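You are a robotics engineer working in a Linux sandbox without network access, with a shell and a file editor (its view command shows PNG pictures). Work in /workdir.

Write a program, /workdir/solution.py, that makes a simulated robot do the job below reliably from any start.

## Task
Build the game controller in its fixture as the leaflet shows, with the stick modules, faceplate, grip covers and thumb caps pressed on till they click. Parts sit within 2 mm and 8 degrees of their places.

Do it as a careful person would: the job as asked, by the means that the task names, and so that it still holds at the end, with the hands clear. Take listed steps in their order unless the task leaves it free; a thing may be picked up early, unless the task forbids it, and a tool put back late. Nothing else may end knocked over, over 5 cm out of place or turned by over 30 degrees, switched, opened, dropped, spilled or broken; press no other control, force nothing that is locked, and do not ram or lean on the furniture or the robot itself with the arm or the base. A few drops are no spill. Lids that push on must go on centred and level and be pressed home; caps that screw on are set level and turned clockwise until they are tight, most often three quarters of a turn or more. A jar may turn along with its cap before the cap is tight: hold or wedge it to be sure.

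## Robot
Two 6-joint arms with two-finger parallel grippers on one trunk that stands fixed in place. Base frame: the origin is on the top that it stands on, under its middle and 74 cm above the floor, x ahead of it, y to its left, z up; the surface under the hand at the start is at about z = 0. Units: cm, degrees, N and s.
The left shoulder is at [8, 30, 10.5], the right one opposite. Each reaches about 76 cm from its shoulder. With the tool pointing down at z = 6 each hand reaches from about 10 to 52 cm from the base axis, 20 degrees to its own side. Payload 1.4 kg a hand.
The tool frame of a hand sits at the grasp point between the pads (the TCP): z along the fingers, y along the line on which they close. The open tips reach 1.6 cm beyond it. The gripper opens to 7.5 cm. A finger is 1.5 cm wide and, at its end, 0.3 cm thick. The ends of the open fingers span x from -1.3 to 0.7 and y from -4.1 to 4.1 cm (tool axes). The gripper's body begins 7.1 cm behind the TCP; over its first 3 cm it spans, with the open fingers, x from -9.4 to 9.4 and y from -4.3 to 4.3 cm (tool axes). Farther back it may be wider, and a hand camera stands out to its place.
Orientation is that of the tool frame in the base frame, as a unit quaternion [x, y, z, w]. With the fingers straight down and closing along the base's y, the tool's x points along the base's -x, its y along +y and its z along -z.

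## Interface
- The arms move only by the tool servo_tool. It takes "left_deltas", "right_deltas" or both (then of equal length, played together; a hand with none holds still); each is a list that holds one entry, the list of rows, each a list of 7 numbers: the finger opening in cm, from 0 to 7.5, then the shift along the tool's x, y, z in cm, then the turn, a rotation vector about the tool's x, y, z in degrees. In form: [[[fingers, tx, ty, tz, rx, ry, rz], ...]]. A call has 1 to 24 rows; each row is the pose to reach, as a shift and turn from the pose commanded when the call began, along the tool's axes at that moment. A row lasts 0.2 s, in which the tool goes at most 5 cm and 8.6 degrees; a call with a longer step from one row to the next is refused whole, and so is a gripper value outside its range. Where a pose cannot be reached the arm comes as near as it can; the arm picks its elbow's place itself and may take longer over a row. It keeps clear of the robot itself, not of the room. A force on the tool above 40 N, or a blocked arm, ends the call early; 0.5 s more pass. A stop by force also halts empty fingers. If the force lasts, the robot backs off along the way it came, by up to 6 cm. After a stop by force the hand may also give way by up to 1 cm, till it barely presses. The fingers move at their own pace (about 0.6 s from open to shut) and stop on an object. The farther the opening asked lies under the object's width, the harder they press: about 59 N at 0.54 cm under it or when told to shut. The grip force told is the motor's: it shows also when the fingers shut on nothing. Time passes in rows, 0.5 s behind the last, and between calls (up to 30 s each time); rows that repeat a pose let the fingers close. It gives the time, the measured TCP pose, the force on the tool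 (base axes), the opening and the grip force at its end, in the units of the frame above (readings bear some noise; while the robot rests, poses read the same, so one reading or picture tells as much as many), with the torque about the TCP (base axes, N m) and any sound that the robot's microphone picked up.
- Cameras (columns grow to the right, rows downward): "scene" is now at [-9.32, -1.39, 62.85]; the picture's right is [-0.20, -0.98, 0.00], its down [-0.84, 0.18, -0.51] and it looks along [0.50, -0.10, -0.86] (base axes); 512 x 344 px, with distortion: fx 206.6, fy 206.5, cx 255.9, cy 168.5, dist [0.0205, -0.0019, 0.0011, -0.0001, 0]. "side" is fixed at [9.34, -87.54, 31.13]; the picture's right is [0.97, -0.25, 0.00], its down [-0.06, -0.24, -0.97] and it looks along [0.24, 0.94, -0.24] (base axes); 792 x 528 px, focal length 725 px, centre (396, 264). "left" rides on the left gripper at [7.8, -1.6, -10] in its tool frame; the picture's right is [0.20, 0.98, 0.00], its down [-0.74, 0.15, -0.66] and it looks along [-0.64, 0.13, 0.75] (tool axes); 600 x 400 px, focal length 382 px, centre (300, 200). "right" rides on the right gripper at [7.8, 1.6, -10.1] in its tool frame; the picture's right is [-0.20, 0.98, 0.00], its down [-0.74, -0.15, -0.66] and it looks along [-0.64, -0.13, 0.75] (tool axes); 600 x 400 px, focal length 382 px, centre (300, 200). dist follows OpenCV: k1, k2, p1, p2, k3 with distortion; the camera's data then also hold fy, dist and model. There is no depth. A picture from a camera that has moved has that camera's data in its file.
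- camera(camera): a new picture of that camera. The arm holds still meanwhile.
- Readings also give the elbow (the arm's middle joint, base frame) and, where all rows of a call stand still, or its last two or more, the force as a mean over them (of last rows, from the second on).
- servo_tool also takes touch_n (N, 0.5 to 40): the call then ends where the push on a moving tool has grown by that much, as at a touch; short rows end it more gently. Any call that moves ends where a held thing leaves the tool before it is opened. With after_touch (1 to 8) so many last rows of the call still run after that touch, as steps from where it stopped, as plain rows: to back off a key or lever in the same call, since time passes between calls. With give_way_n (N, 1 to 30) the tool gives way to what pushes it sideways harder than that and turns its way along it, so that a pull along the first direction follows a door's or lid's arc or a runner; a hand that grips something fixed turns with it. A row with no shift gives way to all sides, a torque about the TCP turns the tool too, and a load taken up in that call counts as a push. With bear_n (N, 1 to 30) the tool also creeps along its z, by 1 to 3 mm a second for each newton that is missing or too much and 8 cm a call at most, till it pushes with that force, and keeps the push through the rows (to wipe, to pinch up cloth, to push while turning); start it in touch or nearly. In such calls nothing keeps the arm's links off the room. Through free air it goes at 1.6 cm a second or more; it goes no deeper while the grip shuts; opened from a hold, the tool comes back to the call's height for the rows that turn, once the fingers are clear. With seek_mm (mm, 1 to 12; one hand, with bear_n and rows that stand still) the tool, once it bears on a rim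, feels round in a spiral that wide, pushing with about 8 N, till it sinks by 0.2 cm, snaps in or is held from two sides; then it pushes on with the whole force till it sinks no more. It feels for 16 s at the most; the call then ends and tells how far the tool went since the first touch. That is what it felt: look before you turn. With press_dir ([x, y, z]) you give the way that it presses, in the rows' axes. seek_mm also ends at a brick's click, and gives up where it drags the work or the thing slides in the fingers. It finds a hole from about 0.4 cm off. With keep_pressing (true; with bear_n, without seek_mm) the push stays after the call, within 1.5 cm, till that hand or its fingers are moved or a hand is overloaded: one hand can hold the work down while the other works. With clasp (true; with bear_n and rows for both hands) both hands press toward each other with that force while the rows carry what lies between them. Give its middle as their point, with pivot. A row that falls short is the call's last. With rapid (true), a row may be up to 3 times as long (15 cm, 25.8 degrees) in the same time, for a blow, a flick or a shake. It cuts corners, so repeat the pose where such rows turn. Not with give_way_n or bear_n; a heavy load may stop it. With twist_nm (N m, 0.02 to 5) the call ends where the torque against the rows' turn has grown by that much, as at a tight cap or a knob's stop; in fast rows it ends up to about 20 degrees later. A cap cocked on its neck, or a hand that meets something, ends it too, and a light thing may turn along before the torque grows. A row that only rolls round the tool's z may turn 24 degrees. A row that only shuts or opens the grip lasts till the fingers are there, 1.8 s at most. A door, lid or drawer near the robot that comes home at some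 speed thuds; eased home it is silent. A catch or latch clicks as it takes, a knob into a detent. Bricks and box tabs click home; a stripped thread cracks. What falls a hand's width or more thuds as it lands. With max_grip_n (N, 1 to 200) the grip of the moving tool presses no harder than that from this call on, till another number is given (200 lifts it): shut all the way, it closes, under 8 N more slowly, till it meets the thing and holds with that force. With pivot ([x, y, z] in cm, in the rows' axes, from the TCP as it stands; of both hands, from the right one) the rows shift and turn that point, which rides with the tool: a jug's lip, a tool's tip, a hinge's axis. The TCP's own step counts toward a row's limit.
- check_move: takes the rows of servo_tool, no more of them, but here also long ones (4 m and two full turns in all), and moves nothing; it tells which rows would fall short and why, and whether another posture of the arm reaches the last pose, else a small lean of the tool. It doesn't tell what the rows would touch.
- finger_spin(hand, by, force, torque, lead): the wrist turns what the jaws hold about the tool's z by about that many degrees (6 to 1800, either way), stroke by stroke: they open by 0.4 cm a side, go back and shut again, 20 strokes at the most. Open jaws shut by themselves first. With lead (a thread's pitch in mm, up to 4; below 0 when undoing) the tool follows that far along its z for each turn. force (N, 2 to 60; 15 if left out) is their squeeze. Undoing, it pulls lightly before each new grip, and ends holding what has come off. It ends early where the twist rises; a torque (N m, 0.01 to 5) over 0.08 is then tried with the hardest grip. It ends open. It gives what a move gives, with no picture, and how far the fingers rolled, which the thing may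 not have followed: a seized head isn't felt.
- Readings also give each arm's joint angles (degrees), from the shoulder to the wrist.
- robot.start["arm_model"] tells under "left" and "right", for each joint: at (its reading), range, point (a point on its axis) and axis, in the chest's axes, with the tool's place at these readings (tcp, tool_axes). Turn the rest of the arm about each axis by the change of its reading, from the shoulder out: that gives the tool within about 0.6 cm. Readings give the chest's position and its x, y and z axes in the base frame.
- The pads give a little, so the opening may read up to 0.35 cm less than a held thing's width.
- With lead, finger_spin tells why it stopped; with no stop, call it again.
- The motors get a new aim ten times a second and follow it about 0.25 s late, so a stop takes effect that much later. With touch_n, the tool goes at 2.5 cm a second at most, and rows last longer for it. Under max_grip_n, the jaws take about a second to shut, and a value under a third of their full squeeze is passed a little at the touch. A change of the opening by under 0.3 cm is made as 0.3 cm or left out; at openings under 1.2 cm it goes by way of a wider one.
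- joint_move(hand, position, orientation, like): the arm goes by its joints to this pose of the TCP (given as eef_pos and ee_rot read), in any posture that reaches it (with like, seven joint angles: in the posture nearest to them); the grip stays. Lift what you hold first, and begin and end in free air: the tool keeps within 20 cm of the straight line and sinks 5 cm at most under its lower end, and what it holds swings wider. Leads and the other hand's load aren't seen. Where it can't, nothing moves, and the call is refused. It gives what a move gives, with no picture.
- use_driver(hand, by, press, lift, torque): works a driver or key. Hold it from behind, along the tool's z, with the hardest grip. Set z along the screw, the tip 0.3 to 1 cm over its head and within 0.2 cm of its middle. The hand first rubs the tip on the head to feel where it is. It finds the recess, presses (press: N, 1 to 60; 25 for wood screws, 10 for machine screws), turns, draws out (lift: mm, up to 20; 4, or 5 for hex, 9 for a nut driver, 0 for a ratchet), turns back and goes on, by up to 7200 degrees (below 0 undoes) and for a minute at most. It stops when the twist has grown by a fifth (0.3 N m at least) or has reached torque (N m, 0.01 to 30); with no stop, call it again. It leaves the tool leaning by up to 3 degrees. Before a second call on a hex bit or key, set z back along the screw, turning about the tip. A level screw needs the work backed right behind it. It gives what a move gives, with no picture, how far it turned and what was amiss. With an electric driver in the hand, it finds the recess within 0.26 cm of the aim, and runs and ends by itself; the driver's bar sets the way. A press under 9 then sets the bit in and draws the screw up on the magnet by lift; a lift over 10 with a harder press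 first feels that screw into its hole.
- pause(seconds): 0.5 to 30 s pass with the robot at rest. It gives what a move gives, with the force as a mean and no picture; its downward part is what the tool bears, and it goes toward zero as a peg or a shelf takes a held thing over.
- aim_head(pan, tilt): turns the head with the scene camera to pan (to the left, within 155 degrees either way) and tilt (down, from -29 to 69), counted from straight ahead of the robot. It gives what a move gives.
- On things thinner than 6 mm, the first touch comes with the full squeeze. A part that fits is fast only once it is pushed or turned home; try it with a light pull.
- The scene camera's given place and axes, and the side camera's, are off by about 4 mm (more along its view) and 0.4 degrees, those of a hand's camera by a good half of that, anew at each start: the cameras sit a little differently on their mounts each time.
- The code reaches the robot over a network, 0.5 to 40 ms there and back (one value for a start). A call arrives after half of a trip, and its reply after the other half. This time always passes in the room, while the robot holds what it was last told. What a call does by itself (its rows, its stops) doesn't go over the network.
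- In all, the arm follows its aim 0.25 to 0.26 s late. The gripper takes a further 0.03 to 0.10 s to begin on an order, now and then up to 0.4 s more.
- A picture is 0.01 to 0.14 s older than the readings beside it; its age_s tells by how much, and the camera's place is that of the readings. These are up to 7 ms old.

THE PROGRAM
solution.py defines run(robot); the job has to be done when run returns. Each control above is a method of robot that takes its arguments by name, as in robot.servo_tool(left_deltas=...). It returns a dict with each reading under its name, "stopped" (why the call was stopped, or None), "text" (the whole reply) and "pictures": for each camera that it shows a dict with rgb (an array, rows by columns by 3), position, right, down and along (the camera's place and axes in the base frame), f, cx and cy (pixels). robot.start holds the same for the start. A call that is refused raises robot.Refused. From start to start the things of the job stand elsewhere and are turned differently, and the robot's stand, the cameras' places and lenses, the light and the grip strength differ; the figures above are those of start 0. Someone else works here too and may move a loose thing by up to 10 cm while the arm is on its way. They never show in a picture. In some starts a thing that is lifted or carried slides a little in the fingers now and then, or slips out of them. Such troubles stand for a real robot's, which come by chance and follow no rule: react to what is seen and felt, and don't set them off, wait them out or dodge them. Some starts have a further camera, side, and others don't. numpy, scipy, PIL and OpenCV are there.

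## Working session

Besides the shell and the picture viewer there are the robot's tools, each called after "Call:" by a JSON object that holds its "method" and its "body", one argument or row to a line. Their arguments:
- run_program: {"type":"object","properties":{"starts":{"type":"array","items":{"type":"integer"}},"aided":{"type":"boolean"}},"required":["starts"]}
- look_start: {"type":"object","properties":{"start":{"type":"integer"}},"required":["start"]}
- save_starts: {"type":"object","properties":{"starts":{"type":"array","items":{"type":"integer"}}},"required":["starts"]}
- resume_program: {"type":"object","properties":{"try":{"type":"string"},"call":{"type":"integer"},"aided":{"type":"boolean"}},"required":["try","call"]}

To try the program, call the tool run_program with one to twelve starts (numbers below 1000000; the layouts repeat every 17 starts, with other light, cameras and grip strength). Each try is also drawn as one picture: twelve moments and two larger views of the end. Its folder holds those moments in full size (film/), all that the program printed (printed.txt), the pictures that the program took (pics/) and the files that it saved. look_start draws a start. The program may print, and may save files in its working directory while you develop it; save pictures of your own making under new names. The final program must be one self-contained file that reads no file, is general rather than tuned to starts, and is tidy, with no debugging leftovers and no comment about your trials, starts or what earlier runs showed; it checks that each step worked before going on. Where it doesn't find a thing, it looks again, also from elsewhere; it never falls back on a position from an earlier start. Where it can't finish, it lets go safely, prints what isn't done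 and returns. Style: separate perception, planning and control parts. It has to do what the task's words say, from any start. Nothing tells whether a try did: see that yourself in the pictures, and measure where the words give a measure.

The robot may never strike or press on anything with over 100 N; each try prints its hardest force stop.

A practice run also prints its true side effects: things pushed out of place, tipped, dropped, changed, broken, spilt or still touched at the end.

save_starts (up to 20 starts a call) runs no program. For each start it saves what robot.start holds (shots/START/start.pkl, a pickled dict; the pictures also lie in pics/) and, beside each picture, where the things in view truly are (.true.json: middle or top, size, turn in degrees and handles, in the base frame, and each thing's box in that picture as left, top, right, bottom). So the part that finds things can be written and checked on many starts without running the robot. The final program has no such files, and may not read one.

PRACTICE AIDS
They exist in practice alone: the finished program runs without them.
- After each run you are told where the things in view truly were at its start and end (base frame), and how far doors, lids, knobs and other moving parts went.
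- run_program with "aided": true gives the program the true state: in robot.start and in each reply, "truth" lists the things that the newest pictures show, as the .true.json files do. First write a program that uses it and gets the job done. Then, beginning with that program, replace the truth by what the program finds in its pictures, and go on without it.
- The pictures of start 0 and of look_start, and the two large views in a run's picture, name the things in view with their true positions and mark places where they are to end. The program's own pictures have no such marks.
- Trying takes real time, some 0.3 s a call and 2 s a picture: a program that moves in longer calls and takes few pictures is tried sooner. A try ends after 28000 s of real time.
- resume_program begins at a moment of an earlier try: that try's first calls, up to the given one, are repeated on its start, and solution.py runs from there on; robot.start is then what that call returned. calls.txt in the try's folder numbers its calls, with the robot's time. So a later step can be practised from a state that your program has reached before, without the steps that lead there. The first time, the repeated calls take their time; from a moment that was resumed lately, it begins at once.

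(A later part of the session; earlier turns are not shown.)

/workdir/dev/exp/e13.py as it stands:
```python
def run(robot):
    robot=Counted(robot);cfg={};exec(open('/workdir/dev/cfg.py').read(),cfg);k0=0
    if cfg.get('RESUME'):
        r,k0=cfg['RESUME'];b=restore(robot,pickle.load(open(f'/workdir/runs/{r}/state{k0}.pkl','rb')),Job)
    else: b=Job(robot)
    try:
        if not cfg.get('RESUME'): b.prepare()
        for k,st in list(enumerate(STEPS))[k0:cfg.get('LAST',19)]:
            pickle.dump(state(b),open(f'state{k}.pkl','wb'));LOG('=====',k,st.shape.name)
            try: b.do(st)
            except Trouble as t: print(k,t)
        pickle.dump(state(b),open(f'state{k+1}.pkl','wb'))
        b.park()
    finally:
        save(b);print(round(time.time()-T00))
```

Call:
{"method": "run_program", "body": {
  "starts": [20,21]
}}

```text
start 20: the program ran to its end; ended at 1485 s after 1169 calls; force stops 0; side effects: none; picture: runs/022_start20/film.png
truly, at the start (base frame, cm): battery pack middle [18.9, 51.5, 0.5], turned -117.0 degrees; main circuit board middle [41.6, 37.2, 1.8], turned -90.0 degrees; rumble motor middle [21.6, 12.8, 0.7], turned 13.0 degrees; shoulder button middle [17.6, 15.8, 0.8], turned 149.0 degrees; rumble motor middle [42.8, 23.5, 0.7], turned 61.0 degrees; shoulder button middle [46.9, 21.1, 0.8], turned -9.0 degrees; yellow face button middle [43.0, 14.9, 0.9], turned -109.0 degrees; red face button middle [5.5, -15.8, 0.9], turned -166.0 degrees; blue face button middle [29.5, -4.6, 1.3], turned 60.0 degrees; green face button middle [49.4, -1.0, 0.9], turned 131.0 degrees; direction pad middle [19.2, 24.9, 1.0], turned -52.0 degrees; centre button middle [25.1, -22.3, 0.8], turned 1.0 degrees;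 white faceplate middle [17.4, -1.3, 1.1], turned -72.0 degrees; orange stick module middle [45.8, 11.2, 1.1], turned -75.0 degrees; orange thumb cap middle [44.2, 4.9, 0.9], turned 82.0 degrees; left grip cover middle [45.2, 52.3, 1.0], turned -3.0 degrees
truly, at the end (base frame, cm): battery pack middle [32.8, 14.1, 2.0], turned 90.0 degrees; main circuit board middle [32.9, 14.1, 3.0], turned -90.0 degrees; rumble motor middle [28.8, 7.5, 2.9], turned -90.0 degrees; shoulder button middle [36.2, 18.1, 2.8], turned -90.0 degrees; rumble motor middle [28.7, 20.5, 2.9], turned -89.0 degrees; shoulder button middle [36.2, 10.1, 2.8], turned -90.0 degrees; yellow face button middle [34.6, 8.8, 4.4], turned 23.0 degrees; red face button middle [5.5, -15.8, 0.9], turned -166.0 degrees; blue face button middle [32.2, 8.8, 4.4], turned 75.0 degrees; green face button middle [33.4, 10.0, 4.4], turned 164.0 degrees; direction pad middle [33.4, 19.4, 4.5], turned -180.0 degrees; centre button middle [34.6, 14.1, 4.3], turned -90.0 degrees; white faceplate middle [33.3, 14.1, 3.8], turned -90.0 degrees; orange stick module middle [32.1, 16.1, 3.8], turned -89.0 degrees; orange thumb cap middle [32.1, 16.2, 5.0], turned 124.0 degrees; left grip cover middle [28.4, 20.2, 3.7], turned -90.0 degrees
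14 the red face button could not be seated
598

start 21: the program ran to its end; ended at 1715 s after 1400 calls; force stops 0; side effects: none; picture: runs/022_start21/film.png
truly, at the start (base frame, cm): battery pack middle [34.5, 41.2, 0.9], turned 54.0 degrees; main circuit board middle [41.6, 37.2, 1.8], turned -90.0 degrees; rumble motor middle [14.2, 44.6, 0.7], turned -142.0 degrees; shoulder button middle [14.9, 19.8, 0.8], turned 162.0 degrees; rumble motor middle [19.7, 47.1, 0.7], turned 146.0 degrees; shoulder button middle [45.1, 11.7, 0.8], turned -73.0 degrees; yellow face button middle [21.0, 8.0, 0.9], turned 39.0 degrees; red face button middle [34.3, -10.0, 1.3], turned -19.0 degrees; blue face button middle [42.6, -23.3, 0.9], turned -163.0 degrees; green face button middle [17.2, -20.7, 0.9], turned -142.0 degrees; direction pad middle [30.4, -22.7, 1.0], turned 50.0 degrees; centre button middle [34.9, -3.9, 1.2], turned 81.0 degrees; white faceplate middle [42.2, -7.4, 1.5], turned -86.0 degrees; orange stick module middle [48.9, 41.1, 1.1], turned 113.0 degrees; orange thumb cap middle [24.0, -9.4, 0.9], turned 35.0 degrees; left grip cover middle [32.3, 55.9, 1.0], turned 93.0 degrees
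truly, at the end (base frame, cm): battery pack middle [32.6, 14.0, 2.0], turned 90.0 degrees; main circuit board middle [32.9, 14.0, 3.0], turned -90.0 degrees; rumble motor middle [28.7, 7.5, 2.9], turned -90.0 degrees; shoulder button middle [36.2, 18.0, 2.8], turned -90.0 degrees; rumble motor middle [28.7, 20.5, 2.9], turned -90.0 degrees; shoulder button middle [36.2, 10.0, 2.8], turned -90.0 degrees; yellow face button middle [34.6, 8.7, 4.4], turned 114.0 degrees; red face button middle [33.4, 7.5, 4.4], turned 176.0 degrees; blue face button middle [31.1, 8.8, 5.3], turned 101.0 degrees; green face button middle [34.6, 14.0, 5.0], turned 0.0 degrees; direction pad middle [33.4, 19.3, 4.5], turned 90.0 degrees; centre button middle [34.9, -3.9, 1.2], turned 81.0 degrees; white faceplate middle [33.2, 14.0, 3.8], turned -90.0 degrees; orange stick module middle [32.1, 16.0, 3.8], turned -90.0 degrees; orange thumb cap middle [32.1, 16.1, 5.0], turned -84.0 degrees; left grip cover middle [28.4, 20.2, 3.7], turned -90.0 degrees
15 the centre button could not be seated
711
```

```bash
cd /workdir; grep -v -E ' (trim|track|follow|dip|hold|grip|press|inspect) ' runs/022_start20/log.txt | cut -c1-170 | sed 's/=====/==/' | head -130
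```

```text
111 missing []
111 == 0 rumble motor
115 MOVE left 4.2 [42.49 23.95  0.73] pitch 0 
142 LOWERED [-0.06  0.06  0.14  0.95  1.82 -1.2 ] 0.43
146 CHECK 0.74 [ 0.    0.01  0.04 -0.55 -0.32  0.38]
146 == 1 rumble motor
152 MOVE right 3.8 [21.46 13.27  0.73] pitch 10 
199 LOWERED [-0.02 -0.03  0.06 -1.09  0.62  0.47] 0.43
203 CHECK 0.75 [-0.   -0.01 -0.02 -0.38 -0.88  0.08]
203 == 2 battery pack
208 MOVE left 3.2 [18.87 51.56  0.45] pitch 0 
248 LOWERED [-0.04  0.03  0.38  0.25  0.45  0.13] 0.48
263 SLID
263 LOWERED [ 0.06  0.01  0.27  0.2  -3.32 -0.01] 0.48
267 CHECK 0.93 [ 0.01 -0.01  0.04 -0.17  0.49  0.01]
267 == 3 shoulder button
271 MOVE left 0.8 [17.46 16.08  0.81] pitch -10 
301 LOWERED [-0.07  0.02  0.49 -0.33  1.2   0.17] 0.71
305 CHECK 0.78 [ 0.01 -0.   -0.08 -0.59  2.77 -0.25]
305 == 4 shoulder button
309 MOVE left 3.8 [46.86 21.55  0.78] pitch 10 
334 LOWERED [-0.03 -0.    0.06  0.32  1.28 -0.48] 0.71
338 CHECK 0.71 [-0.04 -0.   -0.04  0.41  5.19 -0.27]
338 == 5 circuit board
342 MOVE left 1.6 [41.65 36.74  1.62] pitch 0 
382 LOWERED [-0.03  0.04  0.47  0.72  0.98 -0.14] 1.03
386 CHECK 0.86 [-0.03  0.04  0.05 -0.1   0.02 -0.17]
386 == 6 orange stick module
390 MOVE left 1.0 [45.82 11.7   0.61] pitch 0 
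419 LOWERED [-0.03  0.03  0.15  0.64  0.16  0.39] 0.3
421   >> heard: snap
426 CHECK 0.6 [ 0.02  0.01  0.05 -0.96 -0.78  0.6 ]
426 == 7 purple stick module
430 MOVE left 3.4 [32.81 56.11  0.58] pitch -10 
480 LOWERED [ 0.01 -0.05  0.1  -0.01  1.51  0.62] 0.3
482   >> heard: snap
487 CHECK 0.78 [0.   0.   0.02 0.4  0.03 0.36]
491 MOVE left 2.8 [44.88 52.79  0.87] pitch 10 
522 LOWERED [-0.03  0.05  0.18  0.49  1.4  -0.13] 0.45
524   >> heard: snap
529 CHECK 0.67 [-0.    0.01  0.04 -0.3   0.53  0.34]
534 MOVE right 2.8 [ 36.13 -12.58   1.29] pitch 10 
569 SLID
569 LOWERED [-0.03 -0.03  0.16  3.06  0.3   0.01] 0.45
571   >> heard: snap
576 CHECK 0.73 [-0.01 -0.02  0.01 -0.8   0.84  0.35]
576 == 10 faceplate
581 MOVE left 0.4 [17.15 -0.87  1.53] pitch 0 
626 LOWERED [-0.03  0.02  0.12  0.32  0.5  -0.03] 0.45
629   >> heard: snap
634 CHECK 0.88 [-0.02  0.05  0.04  0.02 -0.12  0.17]
634 == 11 yellow face button
638 MOVE left 1.5 [42.92 15.13  0.83] pitch -10 
665 LOWERED [ 0.06  0.    0.71  0.48 -1.45 -0.1 ] 1.29
669 CHECK 0.85 [-0.01  0.01  0.05 -0.7  -0.34 -0.06]
669 == 12 green face button
674 MOVE right 4.4 [49.32 -0.69  0.82] pitch -20 
710 SLID
720 SLID
726 LOWERED [-0.08 -0.05  1.38  0.42  0.58 -0.07] 1.29
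728 SLID
740 SLID
766 SLID
766 LOWERED [-0.02  0.01  0.47 -1.12  1.24  2.85] 1.29
770 CHECK 0.85 [-0.02  0.01  0.07 -0.53 -1.09  0.02]
770 == 13 blue face button
776 MOVE left 1.5 [29.52 -4.34  1.25] pitch -10 
798 SLID
800 SLID
805 SLID
810 SLID
812 SLID
818 LOWERED [-0.04  0.02  1.05 -0.02  1.08  0.14] 1.29
822 CHECK 0.86 [ 0.   -0.    0.08 -0.16  0.28  0.06]
822 == 14 red face button
824   >> right hand out of reach, approached as far as the arm can: row 14 (row 14: the arm would meet the robot's body; short by 1.2 cm and 3.0 degrees)
826 TROUBLE the right arm was stopped: out of reach
827   >> right hand out of reach, approached as far as the arm can: row 2 (row 2: the arm would meet the robot's body; short by 1.6 cm and 3.0 degrees)
829 TROUBLE the right arm was stopped: out of reach
830   >> right hand out of reach, approached as far as the arm can: row 3 (row 3: the arm would meet the robot's body; short by 1.4 cm and 6.0 degrees)
832 TROUBLE the right arm was stopped: out of reach
833   >> right hand out of reach, approached as far as the arm can: row 3 (row 3: the arm would meet the robot's body; short by 1.4 cm and 7.0 degrees)
835 TROUBLE the right arm was stopped: out of reach
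836   >> right hand out of reach, approached as far as the arm can: row 2 (row 2: the arm would meet the robot's body; short by 0.9 cm and 2.0 degrees)
838 TROUBLE the right arm was stopped: out of reach
838 TROUBLE the red face button is not where it was
849 SEARCHED 13 [array([  5.49, -15.65,   0.83])]
852   >> right hand out of reach, approached as far as the arm can: row 14 (row 14: the arm would meet the robot's body; short by 1.3 cm and 3.0 degrees)
854 TROUBLE the right arm was stopped: out of reach
855   >> right hand out of reach, approached as far as the arm can: row 2 (row 2: the arm would meet the robot's body; short by 1.5 cm and 3.0 degrees)
857 TROUBLE the right arm was stopped: out of reach
858   >> right hand out of reach, approached as far as the arm can: row 3 (row 3: the arm would meet the robot's body; short by 1.3 cm and 7.0 degrees)
860 TROUBLE the right arm was stopped: out of reach
861   >> right hand out of reach, approached as far as the arm can: row 3 (row 3: the arm would meet the robot's body; short by 1.4 cm and 7.0 degrees)
863 TROUBLE the right arm was stopped: out of reach
864   >> right hand out of reach, approached as far as the arm can: row 2 (row 2: the arm would meet the robot's body; short by 1.0 cm and 2.0 degrees)
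866 TROUBLE the right arm was stopped: out of reach
866 TROUBLE the red face button is not where it was
877 SEARCHED 13 [array([  5.4 , -15.65,   0.82])]
879   >> right hand out of reach, approached as far as the arm can: row 14 (row 14: the arm would meet the robot's body; short by 1.3 cm and 3.0 degrees)
881 TROUBLE the right arm was stopped: out of reach
882   >> right hand out of reach, approached as far as the arm can: row 2 (row 2: the arm would meet the robot's body; short by 1.6 cm and 3.0 degrees)
884 TROUBLE the right arm was stopped: out of reach
885   >> right hand out of reach, approached as far as the arm can: row 3 (row 3: the arm would meet the robot's body; short by 1.4 cm and 7.0 degrees)
887 TROUBLE the right arm was stopped: out of reach
888   >> right hand out of reach, approached as far as the arm can: row 3 (row 3: the arm would meet the robot's body; short by 1.5 cm and 8.0 degrees)
890 TROUBLE the right arm was stopped: out of reach
891   >> right hand out of reach, approached as far as the arm can: row 2 (row 2: the arm would meet the robot's body; short by 0.8 cm and 2.0 degrees)
893 TROUBLE the right arm was stopped: out of reach
893 TROUBLE the red face button is not where it was
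904 SEARCHED 13 [array([  5.5 , -15.68,   0.84])]
906   >> right hand out of reach, approached as far as the arm can: row 14 (row 14: the arm would meet the robot's body; short by 1.2 cm and 3.0 degrees)
908 TROUBLE the right arm was stopped: out of reach
909   >> right hand out of reach, approached as far as the arm can: row 2 (row 2: the arm would meet the robot's body; short by 1.5 cm and 3.0 degrees)
911 TROUBLE the right arm was stopped: out of reach
912   >> right hand out of reach, approached as far as the arm can: row 3 (row 3: the arm would meet the robot's body; short by 1.4 cm and 7.0 degrees)
914 TROUBLE the right arm was stopped: out of reach
915   >> right hand out of reach, approached as far as the arm can: row 3 (row 3: the arm would meet the robot's body; short by 1.4 cm and 8.0 degrees)
917 TROUBLE the right arm was stopped: out of reach
918   >> right hand out of reach, approached as far as the arm can: row 2 (row 2: the arm would meet the robot's body; short by 1.0 cm and 3.0 degrees)
920 TROUBLE the right arm was stopped: out of reach
920 TROUBLE the red face button is not where it was
922 TROUBLE the red face button could not be seated
922 == 15 centre button
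926 MOVE right 9.1 [ 24.9  -22.08   0.78] pitch -30 [15.25 -0.25]
955 MOVE left 2.2 [15.14 -0.3   0.79] pitch 0 
995 LOWERED [-0.02 -0.03  0.34  0.99  2.15 -0.23] 1.25
999 CHECK 0.78 [ 0.01  0.01 -0.08 -0.5   0.96 -0.45]
999 == 16 direction pad
1003 MOVE left 0.2 [19.16 25.17  1.34] pitch -10 
```

```bash
cd /workdir; grep -v -E ' (trim|track|follow|dip|hold|grip|press|inspect) ' runs/022_start21/log.txt | cut -c1-130 | sed 's/=====/==/' | sed -n '/== 11 /,$p'; grep -E 'TROUBLE|SLID|>>' runs/022_start21/log.txt | cut -c1-100 | head -12
```

```text
728 == 11 yellow face button
732 MOVE left 1.3 [20.97  7.63  0.84] pitch -10 
771 LOWERED [ 0.01  0.01  1.19  1.14 -1.    1.  ] 1.29
787 LOWERED [ 0.02  0.    1.18  0.66 -1.04  1.24] 1.29
818 LOWERED [ 0.04 -0.01  0.98  1.33 -0.2  -1.36] 1.29
822 CHECK 0.88 [-0.    0.02  0.11 -0.9  -0.12  0.06]
822 == 12 green face button
829 MOVE right 2.4 [ 17.06 -20.84   0.85] pitch -20 
830   >> right hand out of reach, approached as far as the arm can: row 5 (row 5: the arm would meet the robot's body; short by 0.
832 TROUBLE the right arm was stopped: out of reach
839 MOVE right 6.4 [ 17.14 -20.92   0.85] pitch -20 
857 SLID
864 SLID
868 SLID
878 SLID
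887 SLID
887 LOWERED [-0.    0.14  1.5   5.75 -0.88  1.23] 1.29
889 SLID
909 LOWERED [-2.17  0.56  0.26  0.88  2.87  0.08] 1.29
913 CHECK 0.46 [ 0.01  0.   -0.22  0.04  0.24 -0.04]
913 == 13 blue face button
917 MOVE right 3.2 [ 42.45 -23.51   0.83] pitch -20 
932 SLID
934 SLID
936 SLID
953 SLID
965 SLID
965 LOWERED [-3.86  1.34  1.24 -0.82  7.08  0.23] 1.29
987 LOWERED [-2.04  0.82  1.7   1.45  3.88 -0.03] 1.29
1009 LOWERED [-1.84  0.77  1.2   1.32  3.34 -0.01] 1.29
1010 TROUBLE the blue face button does not go in
1029 MOVE right 21.0 [27.44 -9.03  0.95] pitch -50 [19.75 -0.25]
1053 MOVE left 1.4 [19.93 -0.43  0.85] pitch -10 
1071 SLID
1078 SLID
1080 SLID
1085 SLID
1090 SLID
1098 LOWERED [ 0.08  0.32  0.52  1.91 -1.61 -0.15] 1.29
1102 CHECK 0.34 [-0.   -0.01 -0.18  0.41 -0.18  0.  ]
1102 == 14 red face button
1106 MOVE left 1.5 [ 34.35 -10.26   1.24] pitch -10 
1119 SLID
1155 LOWERED [-0.06  0.02  0.76  1.2   1.92 -0.09] 1.29
1159 CHECK 0.89 [ 0.    0.    0.   -0.05  0.05 -0.03]
1159 == 15 centre button
1165 TROUBLE the centre button is not where it was
1173 TROUBLE the centre button is not where it was
1181 TROUBLE the centre button is not where it was
1187 TROUBLE the centre button is not where it was
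1189 TROUBLE the centre button could not be seated
1189 == 16 direction pad
1193 MOVE right 9.4 [ 30.31 -22.89   1.33] pitch -40 
1245 LOWERED [-0.02  0.06  0.17  0.27 -1.3   0.04] 1.29
1249 CHECK 0.96 [ 0.01  0.02  0.17 -0.72  0.51 -0.33]
1249 == 17 orange thumb cap
1256 MOVE left 0.0 [24.06 -9.62  1.21] pitch -10 
1282 LOWERED [-0.02  0.07  0.02  1.71  1.95 -0.54] 0.7
1286 CHECK 0.83 [ 0.01  0.    0.04 -0.77  0.34  0.08]
1295 PUSH [-0.07 -0.07  0.17]
1297   >> heard: snap
1298 PUSHED True [-0.04 -0.04  0.06]
1301 CHECK 0.81 [-0.01  0.03 -0.09 -1.1   0.19 -0.09]
1301 == 18 purple thumb cap
1307 MOVE right 1.5 [ 10.91 -18.8    1.13] pitch -20 
1308   >> right hand out of reach, approached as far as the arm can: row 3 (row 3: the arm would meet the robot's body; short by 0
1310 TROUBLE the right arm was stopped: out of reach
1315   >> right hand out of reach, approached as far as the arm can: row 20 (row 20: the arm would meet the robot's body; short by
1317 TROUBLE the right arm was stopped: out of reach
1318   >> right hand out of reach, approached as far as the arm can: row 2 (row 2: the arm would meet the robot's body; short by 0
1320 TROUBLE the right arm was stopped: out of reach
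1322 MOVE right 5.5 [ 10.87 -18.86   1.13] pitch -20 
1350 SLID
1379 LOWERED [-0.07  0.06  0.59 -1.37 -0.35 -2.61] 0.7
1383 CHECK 0.8 [ 0.01  0.01  0.16 -0.63  1.01 -0.05]
1394 PUSH [0.   0.07 0.1 ]
1395   >> heard: snap
1396 PUSHED True [ 0.    0.02 -0.01]
1399 CHECK 0.78 [-0.    0.02  0.01 -0.92  0.3   0.01]
281 SLID
454 SLID
480   >> heard: snap
530   >> heard: snap
589   >> heard: snap
654   >> heard: snap
723   >> heard: snap
830   >> right hand out of reach, approached as far as the arm can: row 5 (row 5: the arm would meet
832 TROUBLE the right arm was stopped: out of reach
857 SLID
864 SLID
868 SLID
```

```bash
cd /workdir; ls; wc -l src/* dev/*.py dev/exp/x.py dev/exp/e13.py; cat dev/mk2.sh; cat dev/cfg.py; ls tries 2>/dev/null | tail -20
```

```text
dev
pics
runs
shots
solution.py
src
start0
   250 src/10_geometry.py
   157 src/20_models.py
   101 src/25_parts.py
   271 src/30_fitting.py
   174 src/40_chain.py
   173 src/45_eyes.py
   107 src/47_world.py
   236 src/48_finding.py
    66 src/49_holding.py
   154 src/50_space.py
   165 src/55_grasps.py
   183 src/60_arm.py
   109 src/70_bench.py
   230 src/80_skills.py
    85 src/90_job.py
    26 dev/a6.py
    15 dev/a6b.py
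    12 dev/a7.py
    20 dev/a8.py
    15 dev/a9.py
    13 dev/c1.py
    40 dev/c2.py
    31 dev/cal1.py
    41 dev/cal2.py
    15 dev/cal3.py
     1 dev/cfg.py
    50 dev/core.py
    25 dev/crop.py
     9 dev/ed.py
    20 dev/f2.py
    26 dev/f3.py
    11 dev/f4.py
    42 dev/fixm.py
    11 dev/g1.py
    38 dev/g2.py
    17 dev/g3.py
     8 dev/g4.py
    37 dev/g5.py
    42 dev/g6.py
    34 dev/g7.py
    16 dev/k1.py
    10 dev/k2.py
    12 dev/lay.py
    91 dev/litfit.py
    11 dev/m1.py
    10 dev/m2.py
    16 dev/m3.py
    11 dev/m4.py
    13 dev/m5.py
    89 dev/modelfit.py
    15 dev/mont.py
    37 dev/ortho.py
    20 dev/ortho2.py
    16 dev/pc.py
    19 dev/plot.py
    16 dev/recal.py
     7 dev/rot.py
     5 dev/setf.py
    80 dev/sfm.py
    12 dev/shots.py
    14 dev/sv.py
    11 dev/sv2.py
    11 dev/sv3.py
    11 dev/t.py
    13 dev/t1.py
    11 dev/t2.py
    17 dev/t3.py
   149 dev/xlib.py
    55 dev/exp/x.py
    15 dev/exp/e13.py
  3873 total
#!/bin/bash
(cat /workdir/src/*.py; echo "import pickle,time,sys,os"; for f in "$@"; do cat /workdir/dev/exp/$f.py; done) > /workdir/solution.py
LAST=19
```

```bash
cd /workdir; cat src/80_skills.py src/90_job.py
```

```text
# =====================================================================================
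# Control, part 3: taking parts, putting them down and seating them
# =====================================================================================

GRIP_N = 30.0


class Assembler(Bench):
    """What an arm can do with a part."""

    def __init__(self, robot):
        super().__init__(robot)
        self.hold, self.failed = None, []

    def look_closely(self, arm, place, size, without=None):
        """Two pictures of a place from different sides."""
        turns = attitudes(range(0, 360, 15), range(-40, 51, 10), (-25, 0, 25))
        distances = np.array((13, 16, 20, 26, 33)) + 0.4 * size
        q, tools = viewpoints(arm, self.space(arm), place, distances, turns, row=0.25)
        eyes = (tools @ arm.calibration.camera())[:, :3, 3] - place
        sides = unit(eyes)
        merit = -0.05 * np.linalg.norm(eyes, axis=1) - 3 * np.maximum(0.72 - sides[:, 2], 0) - 2 * self.hidden_from(place, eyes, without)
        views = []
        for _ in range(min(5, len(q))):
            apart = [np.minimum(np.linalg.norm(sides - unit(view.camera[:3, 3] - place), axis=1), 0.7) for view in views]
            best = np.argmax(merit + 2 * sum(apart) - 0.004 * np.abs(q - arm.q).max(1))
            merit[np.abs(q - q[best]).max(1) < 10] -= 10
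            arm.opening = OPEN
            try:
                self.go(arm, q[best])
            except Trouble:
                continue
            views.append(arm.look())
            if len(views) == 2:
                break
        return views

    def hidden_from(self, place, eyes, without):
        """Whether something stands between a place and each of these eyes, given from that place."""
        sights = place + np.linspace(0.06, 0.8, 30)[:, None] * eyes[:, None]
        return Space.over((self.world.heights(without), CELL), sights) < 0

    def inspect(self, arm, thing):
        """Finds a thing's exact pose. If it isn't there any more, forgets it."""
        views = self.look_closely(arm, thing.middle, thing.shape.size, thing)
        search = Search(self.world, views, thing, thing.middle, 1.0)
        found = search.recognise(thing.shape, thing.middle, thing.shape.rests)
        LOG('inspect', found and (round(found.score, 2), found.middle - thing.middle, round(tilt_of(found.at), 1)))  #D
        if found is None or found.score < 0.5:
            self.world.loose.remove(thing)
            raise Trouble("the %s is not where it was" % thing.shape.name)
        thing.at, thing.doubt = found.at, found.doubt

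    def handicaps(self, arm, grasps):
        """Extra costs for grasps like those with which this step has failed."""
        costs = np.zeros(len(grasps.costs))
        for move in self.failed:
            if move.arm is arm:
                costs += 1.0 + 3.0 * (np.einsum("kij,ij->k", grasps.tools[:, :3, :3], move.grasp.tools[:3, :3]) > 2.9)
        return costs

    def plan(self, thing, step):
        move = Planner(self.world, {arm: self.space(arm, thing) for arm in self.arms}, thing, step, self.handicaps).best()
        if move is None:
            raise Trouble("no way was found to take the %s" % thing.shape.name)
        return move

    def pick(self, thing, move):
        """Comes down over a thing by sight, grips it and lifts it."""
        arm, grasp, shape = move.arm, inv(thing.at) @ move.place @ move.grasp.tools, thing.shape
        tool = thing.at @ grasp
        rise = max(apply(thing.at, shape.hull)[:, 2].max(), PART_HEIGHT) + 0.8 - lowest(tool, FINGERTIPS)
        arm.opening = min(move.opening + 1.0, OPEN)
        self.go(arm, arm.calibration.joints(flat(z=rise) @ tool)[0], hand_points(arm.opening)[::3])
        for across, least in ((0.4, 0.45), (0.1, 0.3)):
            thing.at, support = follow_up(arm.look(), self.world, thing, across)
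            LOG('follow', round(support, 2), offset_between(arm.tool(), thing.at @ grasp))  #D
            if support < least:
                raise Trouble("the %s has moved" % shape.name)
            if across > 0.1:
                arm.set_fingers(move.opening)
                arm.trim(pose(PAD_SPOT), flat(z=rise) @ thing.at @ grasp @ pose(PAD_SPOT), (0.15, 0.15, 0.6, 3, 3, 3))
                arm.shift_to(flat(z=0.08) @ thing.at @ grasp, 1.0)
        arm.trim(pose(PAD_SPOT), thing.at @ grasp @ pose(PAD_SPOT), (0.07, 0.07, 0.07, 1.5, 1.5, 1.5), tries=6)
        arm.set_fingers(shape.squeeze * move.grasp.widths if shape.squeeze < 1 else 0.0, max_grip_n=GRIP_N)
        LOG('grip', arm.width, float(move.grasp.widths), arm.reply[arm.side + '_grasp_force'])  #D
        if not -0.5 < arm.width - move.grasp.widths < 0.3:
            raise Trouble("the fingers missed the %s" % shape.name)
        self.hold = Hold(arm, thing, move.grasp, arm.look(), self.world)
        LOG('hold', round(self.hold.support, 2), twist_of(self.hold.pose @ move.grasp.tools))  #D
        arm.rise(PART_HEIGHT + 0.8, 2.0)

    def carry(self, at):
        """Brings the held thing to a pose."""
        hold, arm = self.hold, self.hold.arm
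        q, reached = arm.calibration.joints(at @ inv(hold.pose), 2.0)
        if not reached:
            raise Trouble("the %s can't be brought there as it is held" % hold.shape.name)
        self.go(arm, q, hold.points(), hold.thing, 3.0)

    def observe(self):
        """Looks at the fixture and at what is held. Returns the fixture's pose as the arm reckons it."""
        view, hold = self.working.look(), self.hold
        fixture = sight_fixture(view, self.world, [(hold.mesh, view.tool @ hold.pose)] if hold else [])
        if hold:
            hold.track(view, [(self.world.assembly(), fixture)])
        return fixture

    def let_go(self):
        hold, arm = self.hold, self.hold.arm
        hold.thing.at, self.hold = arm.tool() @ hold.pose, None
        arm.set_fingers(hold.width + 0.5)
        arm.rise(3.0)

    def lower(self, points, height):
        """Dips till the lowest of these points of the tool frame is at a height or something is met. Says if it was."""
        arm = self.working
        for _ in range(8):
            left = lowest(arm.tool(), points) - height
            if left < 0.12:
                return False
            depth = np.clip(left, 0.35, 0.5)
            sank = arm.dip(apply(arm.tool(), points.mean(0)), depth)
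            LOG('dip', round(left, 2), round(sank, 2))  #D
            if sank < 0.5 * depth:
                return True
        return False

    def put_down(self, spot):
        hold, arm = self.hold, self.hold.arm
        self.carry(flat(z=PART_HEIGHT + 0.8) @ spot)
        hold.track(arm.look(), neighbours(self.world, spot[:3, 3], hold.shape.size + 6, hold.thing))
        arm.shift_to(flat(z=0.4) @ spot @ inv(hold.pose), 1.0)
        self.lower(apply(hold.pose, hold.shape.hull), lowest(spot, hold.shape.hull) - 0.6)
        self.let_go()

    def line_up(self, seat, step):
        """Trims the held part by sight till it hangs a dip above its seat's entry. Returns the seat's pose."""
        hold, arm = self.hold, self.hold.arm
        radius = step.shape.size / 2 * DEG
        tolerance = (0.03, 0.03, 0.1, *[min(1.2, 0.06 / radius)] * 2, 30 if step.shape.round else min(1.2, 0.03 / radius))
        for attempt in range(8):
            goal = self.observe() @ seat
            entry = flat(z=step.entry) @ goal
            error = twist_of(inv(entry) @ arm.tool() @ hold.pose)
            if error[2] > 1.0 or np.abs(error[3:5]).max() > 3:
                arm.shift_to(flat(z=0.4) @ entry @ inv(hold.pose), 1.0)
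            elif arm.trim(hold.pose, entry, tolerance, 0.25):
                break
        return goal

    def insert(self, step, seat):
        """Lets the held part into a seat, given in the fixture's frame, and lets go. Says if it clicked."""
        hold, arm = self.hold, self.hold.arm
        self.carry(self.world.fixture @ flat(z=step.entry + 2.0) @ seat)
        for _ in range(3):
            goal = self.line_up(seat, step)
            self.lower(hold.pose[None, :3, 3], goal[2, 3] + (-0.2 if step.pushes else step.release))
            off = twist_of(inv(self.observe() @ seat) @ arm.tool() @ hold.pose)
            LOG('LOWERED', off, step.entry)  #D
            if not step.pushes:
                done = off[2] < step.entry - 0.12
            elif step.shape.squeeze < 1:
                done = np.hypot(*off[:2]) < 0.15
            else:
                done = off[2] < step.entry + 0.1 and np.hypot(*off[:2]) < 0.2 and arm.press(goal[:3, 3])
            if done:
                self.let_go()
                return bool(step.pushes) and step.shape.squeeze == 1
            arm.rise(1.5)
        raise Trouble("the %s does not go in" % hold.shape.name)

    def push_home(self, thing, step):
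        """Pushes a part that lies in its seat with shut fingers. Says if it clicked."""
        for point in step.pushes:
            point = apply(inv(self.world.fixture) @ thing.at, point)
            push = plan_push({arm: self.space(arm) for arm in self.arms}, apply(self.world.fixture, point))
            if push is None:
                continue
            arm, tool, touch = push
            arm.opening = 3.0
            self.go(arm, arm.calibration.joints(flat(z=2.0) @ tool)[0], hand_points(arm.opening)[::3])
            goal = pose(apply(self.observe(), point), tool[:3, :3])
            arm.set_fingers(0.0, max_grip_n=GRIP_N)
            arm.shift_to(flat(z=0.5) @ goal @ pose(-touch), 1.0)
            arm.trim(pose(touch), goal, (0.06, 0.06, 0.15, 5, 5, 5), 0.35, 8)
            self.lower(touch[None], goal[2, 3] - 0.8)
            LOG('PUSH', apply(arm.tool(), touch) - goal[:3, 3])  #D
            clicked = arm.press(goal[:3, 3])
            LOG('PUSHED', clicked, apply(arm.tool(), touch) - goal[:3, 3])  #D
            arm.rise(3.0)
            if clicked:
                return True
        return False

    def check(self, thing, step):
        """Looks how a thing lies in a step's seat. Returns its offset from there, and its edges' support."""
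        arm = self.working
        arm.set_fingers(OPEN)
        view = arm.look()
        fixture = sight_fixture(view, self.world, [(thing.shape.mesh, thing.at)])
        seat = inv(view.camera) @ fixture @ step.seat
        others = [(self.world.assembly(), inv(view.camera) @ fixture)]
        fit = Fit(view, thing.shape.mesh, seat, spread(0.04, 0.04, 0.3, 2, 2, 3), others, Fit.ROUGH)
        SHOW(view, fit)  #D
        LOG('CHECK', round(fit.support, 2), twist_of(inv(seat) @ fit.at))  #D
        thing.at = self.world.fixture @ step.seat @ inv(seat) @ fit.at
        return twist_of(inv(seat) @ fit.at), fit.support

    def fit_part(self, thing, step):
        """Takes a thing to its seat, by way of the table where one grasp can't do it."""
        for _ in range(5):
            self.inspect(self.plan(thing, step).arm, thing)
            move = self.plan(thing, step)
            LOG('MOVE', move.arm.side, round(move.cost, 1), thing.middle, 'pitch', round(np.arcsin(-move.grasp.tools[2, 0]) / DEG), move.goal[:2, 3] if move.detour else '')  #D
            self.failed.append(move)
            self.pick(thing, move)
            if not move.detour:
                break
            self.put_down(move.goal)
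            self.failed.pop()
        else:
            raise Trouble("the %s could not be turned for its seat" % thing.shape.name)
        clicked = self.insert(step, inv(self.world.fixture) @ move.goal)
        self.check(thing, step)
        if step.pushes and not clicked:
            clicked = self.push_home(thing, step)
            self.check(thing, step)
        self.world.loose.remove(thing)
        self.world.seated.append(thing)
# =====================================================================================
# The job
# =====================================================================================


class Job(Assembler):
    """Goes through the leaflet, and sets things right when a step fails."""

    def prepare(self):
        self.get_bearings()
        for arm in self.arms:
            self.calibrate(arm)
        views = self.look_over(self.world.search_area(self.arms), 24)
        self.survey = views  #D
        self.world.trays = find_trays(views)
        missing = identify(self.world, views, [step.shape for step in STEPS])
        LOG('missing', [shape.name for shape in missing])  #D

    def missing(self):
        shapes = [step.shape for step in STEPS]
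        for thing in self.world.loose + self.world.seated:
            shapes.remove(thing.shape)
        return shapes

    def find(self, shape, near):
        """A loose thing of this shape. If none is known, looks round where it last was, then everywhere."""
        area = self.world.search_area(self.arms)
        for radius in (0, 13, 25, None, None):
            if radius is None:
                identify(self.world, self.look_over(area, 24), self.missing())
            elif radius and near is not None:
                views = self.look_over(area[np.linalg.norm(area[:, :2] - near[:2], axis=1) < radius], radius // 2)
                identify(self.world, views, [shape], near, radius)
            things = [thing for thing in self.world.loose if thing.shape is shape]
            if radius != 0: LOG('SEARCHED', radius, [thing.middle for thing in things])  #D
            if things:
                return things[0]
            hints = [hint for hint in self.world.hints if hint.shape is shape and not any(overlap(hint, other) for other in self.world.loose)]
            if hints:
                hint = max(hints, key=lambda hint: hint.score)
                self.world.hints = [other for other in self.world.hints if other.shape is not shape or not overlap(hint, other)]
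                self.world.loose.append(hint)
                return hint
        raise Trouble("the %s was not found" % shape.name)

    def set_aside(self):
        """Puts what the hand holds on a free spot, upright if it is held about so."""
        hold, arm = self.hold, self.hold.arm
        arm.rise(1.5)
        at = arm.tool() @ hold.pose
        lying = hold.shape.rests[0] if tilt_of(at) < 30 else pose(rotation=at[:3, :3])
        lying = flat(z=-lowest(lying, hold.shape.hull)) @ lying
        spots = free_spots(self.world, self.world.heights(hold.thing), hold.shape, [arm], 8)
        places = np.array([flat(*spot, yaw) @ lying for spot in spots for yaw in range(0, 360, 30)]).reshape(-1, 4, 4)
        costs = handling_costs(arm, self.space(arm, hold.thing), flat(z=0.3) @ places @ inv(hold.pose), hold.width + 0.5, 3.0, 0.0)
        if np.isinf(costs).all():
            raise Trouble("there is no room to put the %s down" % hold.shape.name)
        self.put_down(places[np.argmin(costs + 0.1 * np.linalg.norm(places[:, :3, 3] - at[:3, 3], axis=1))])

    def free_hand(self):
        """After a trouble: sets down whatever the working hand still holds. A thing that fell is forgotten."""
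        arm = self.working
        for _ in range(2):
            if self.hold and not arm.lost:
                with suppress(Trouble):
                    self.set_aside()
        if self.hold:
            self.hold.thing.at = arm.tool() @ self.hold.pose
            self.world.loose.remove(self.hold.thing)
            self.hold = None
        if arm:
            with suppress(Trouble):
                arm.set_fingers(max(arm.opening, arm.width + 0.5))
                arm.rise(3.0)

    def do(self, step):
        near, self.failed = None, []
        for _ in range(4):
            thing = self.find(step.shape, near)
            try:
                return self.fit_part(thing, step)
            except Trouble:
                self.free_hand()
                near = thing.middle
        raise Trouble("the %s could not be seated" % step.shape.name)
```

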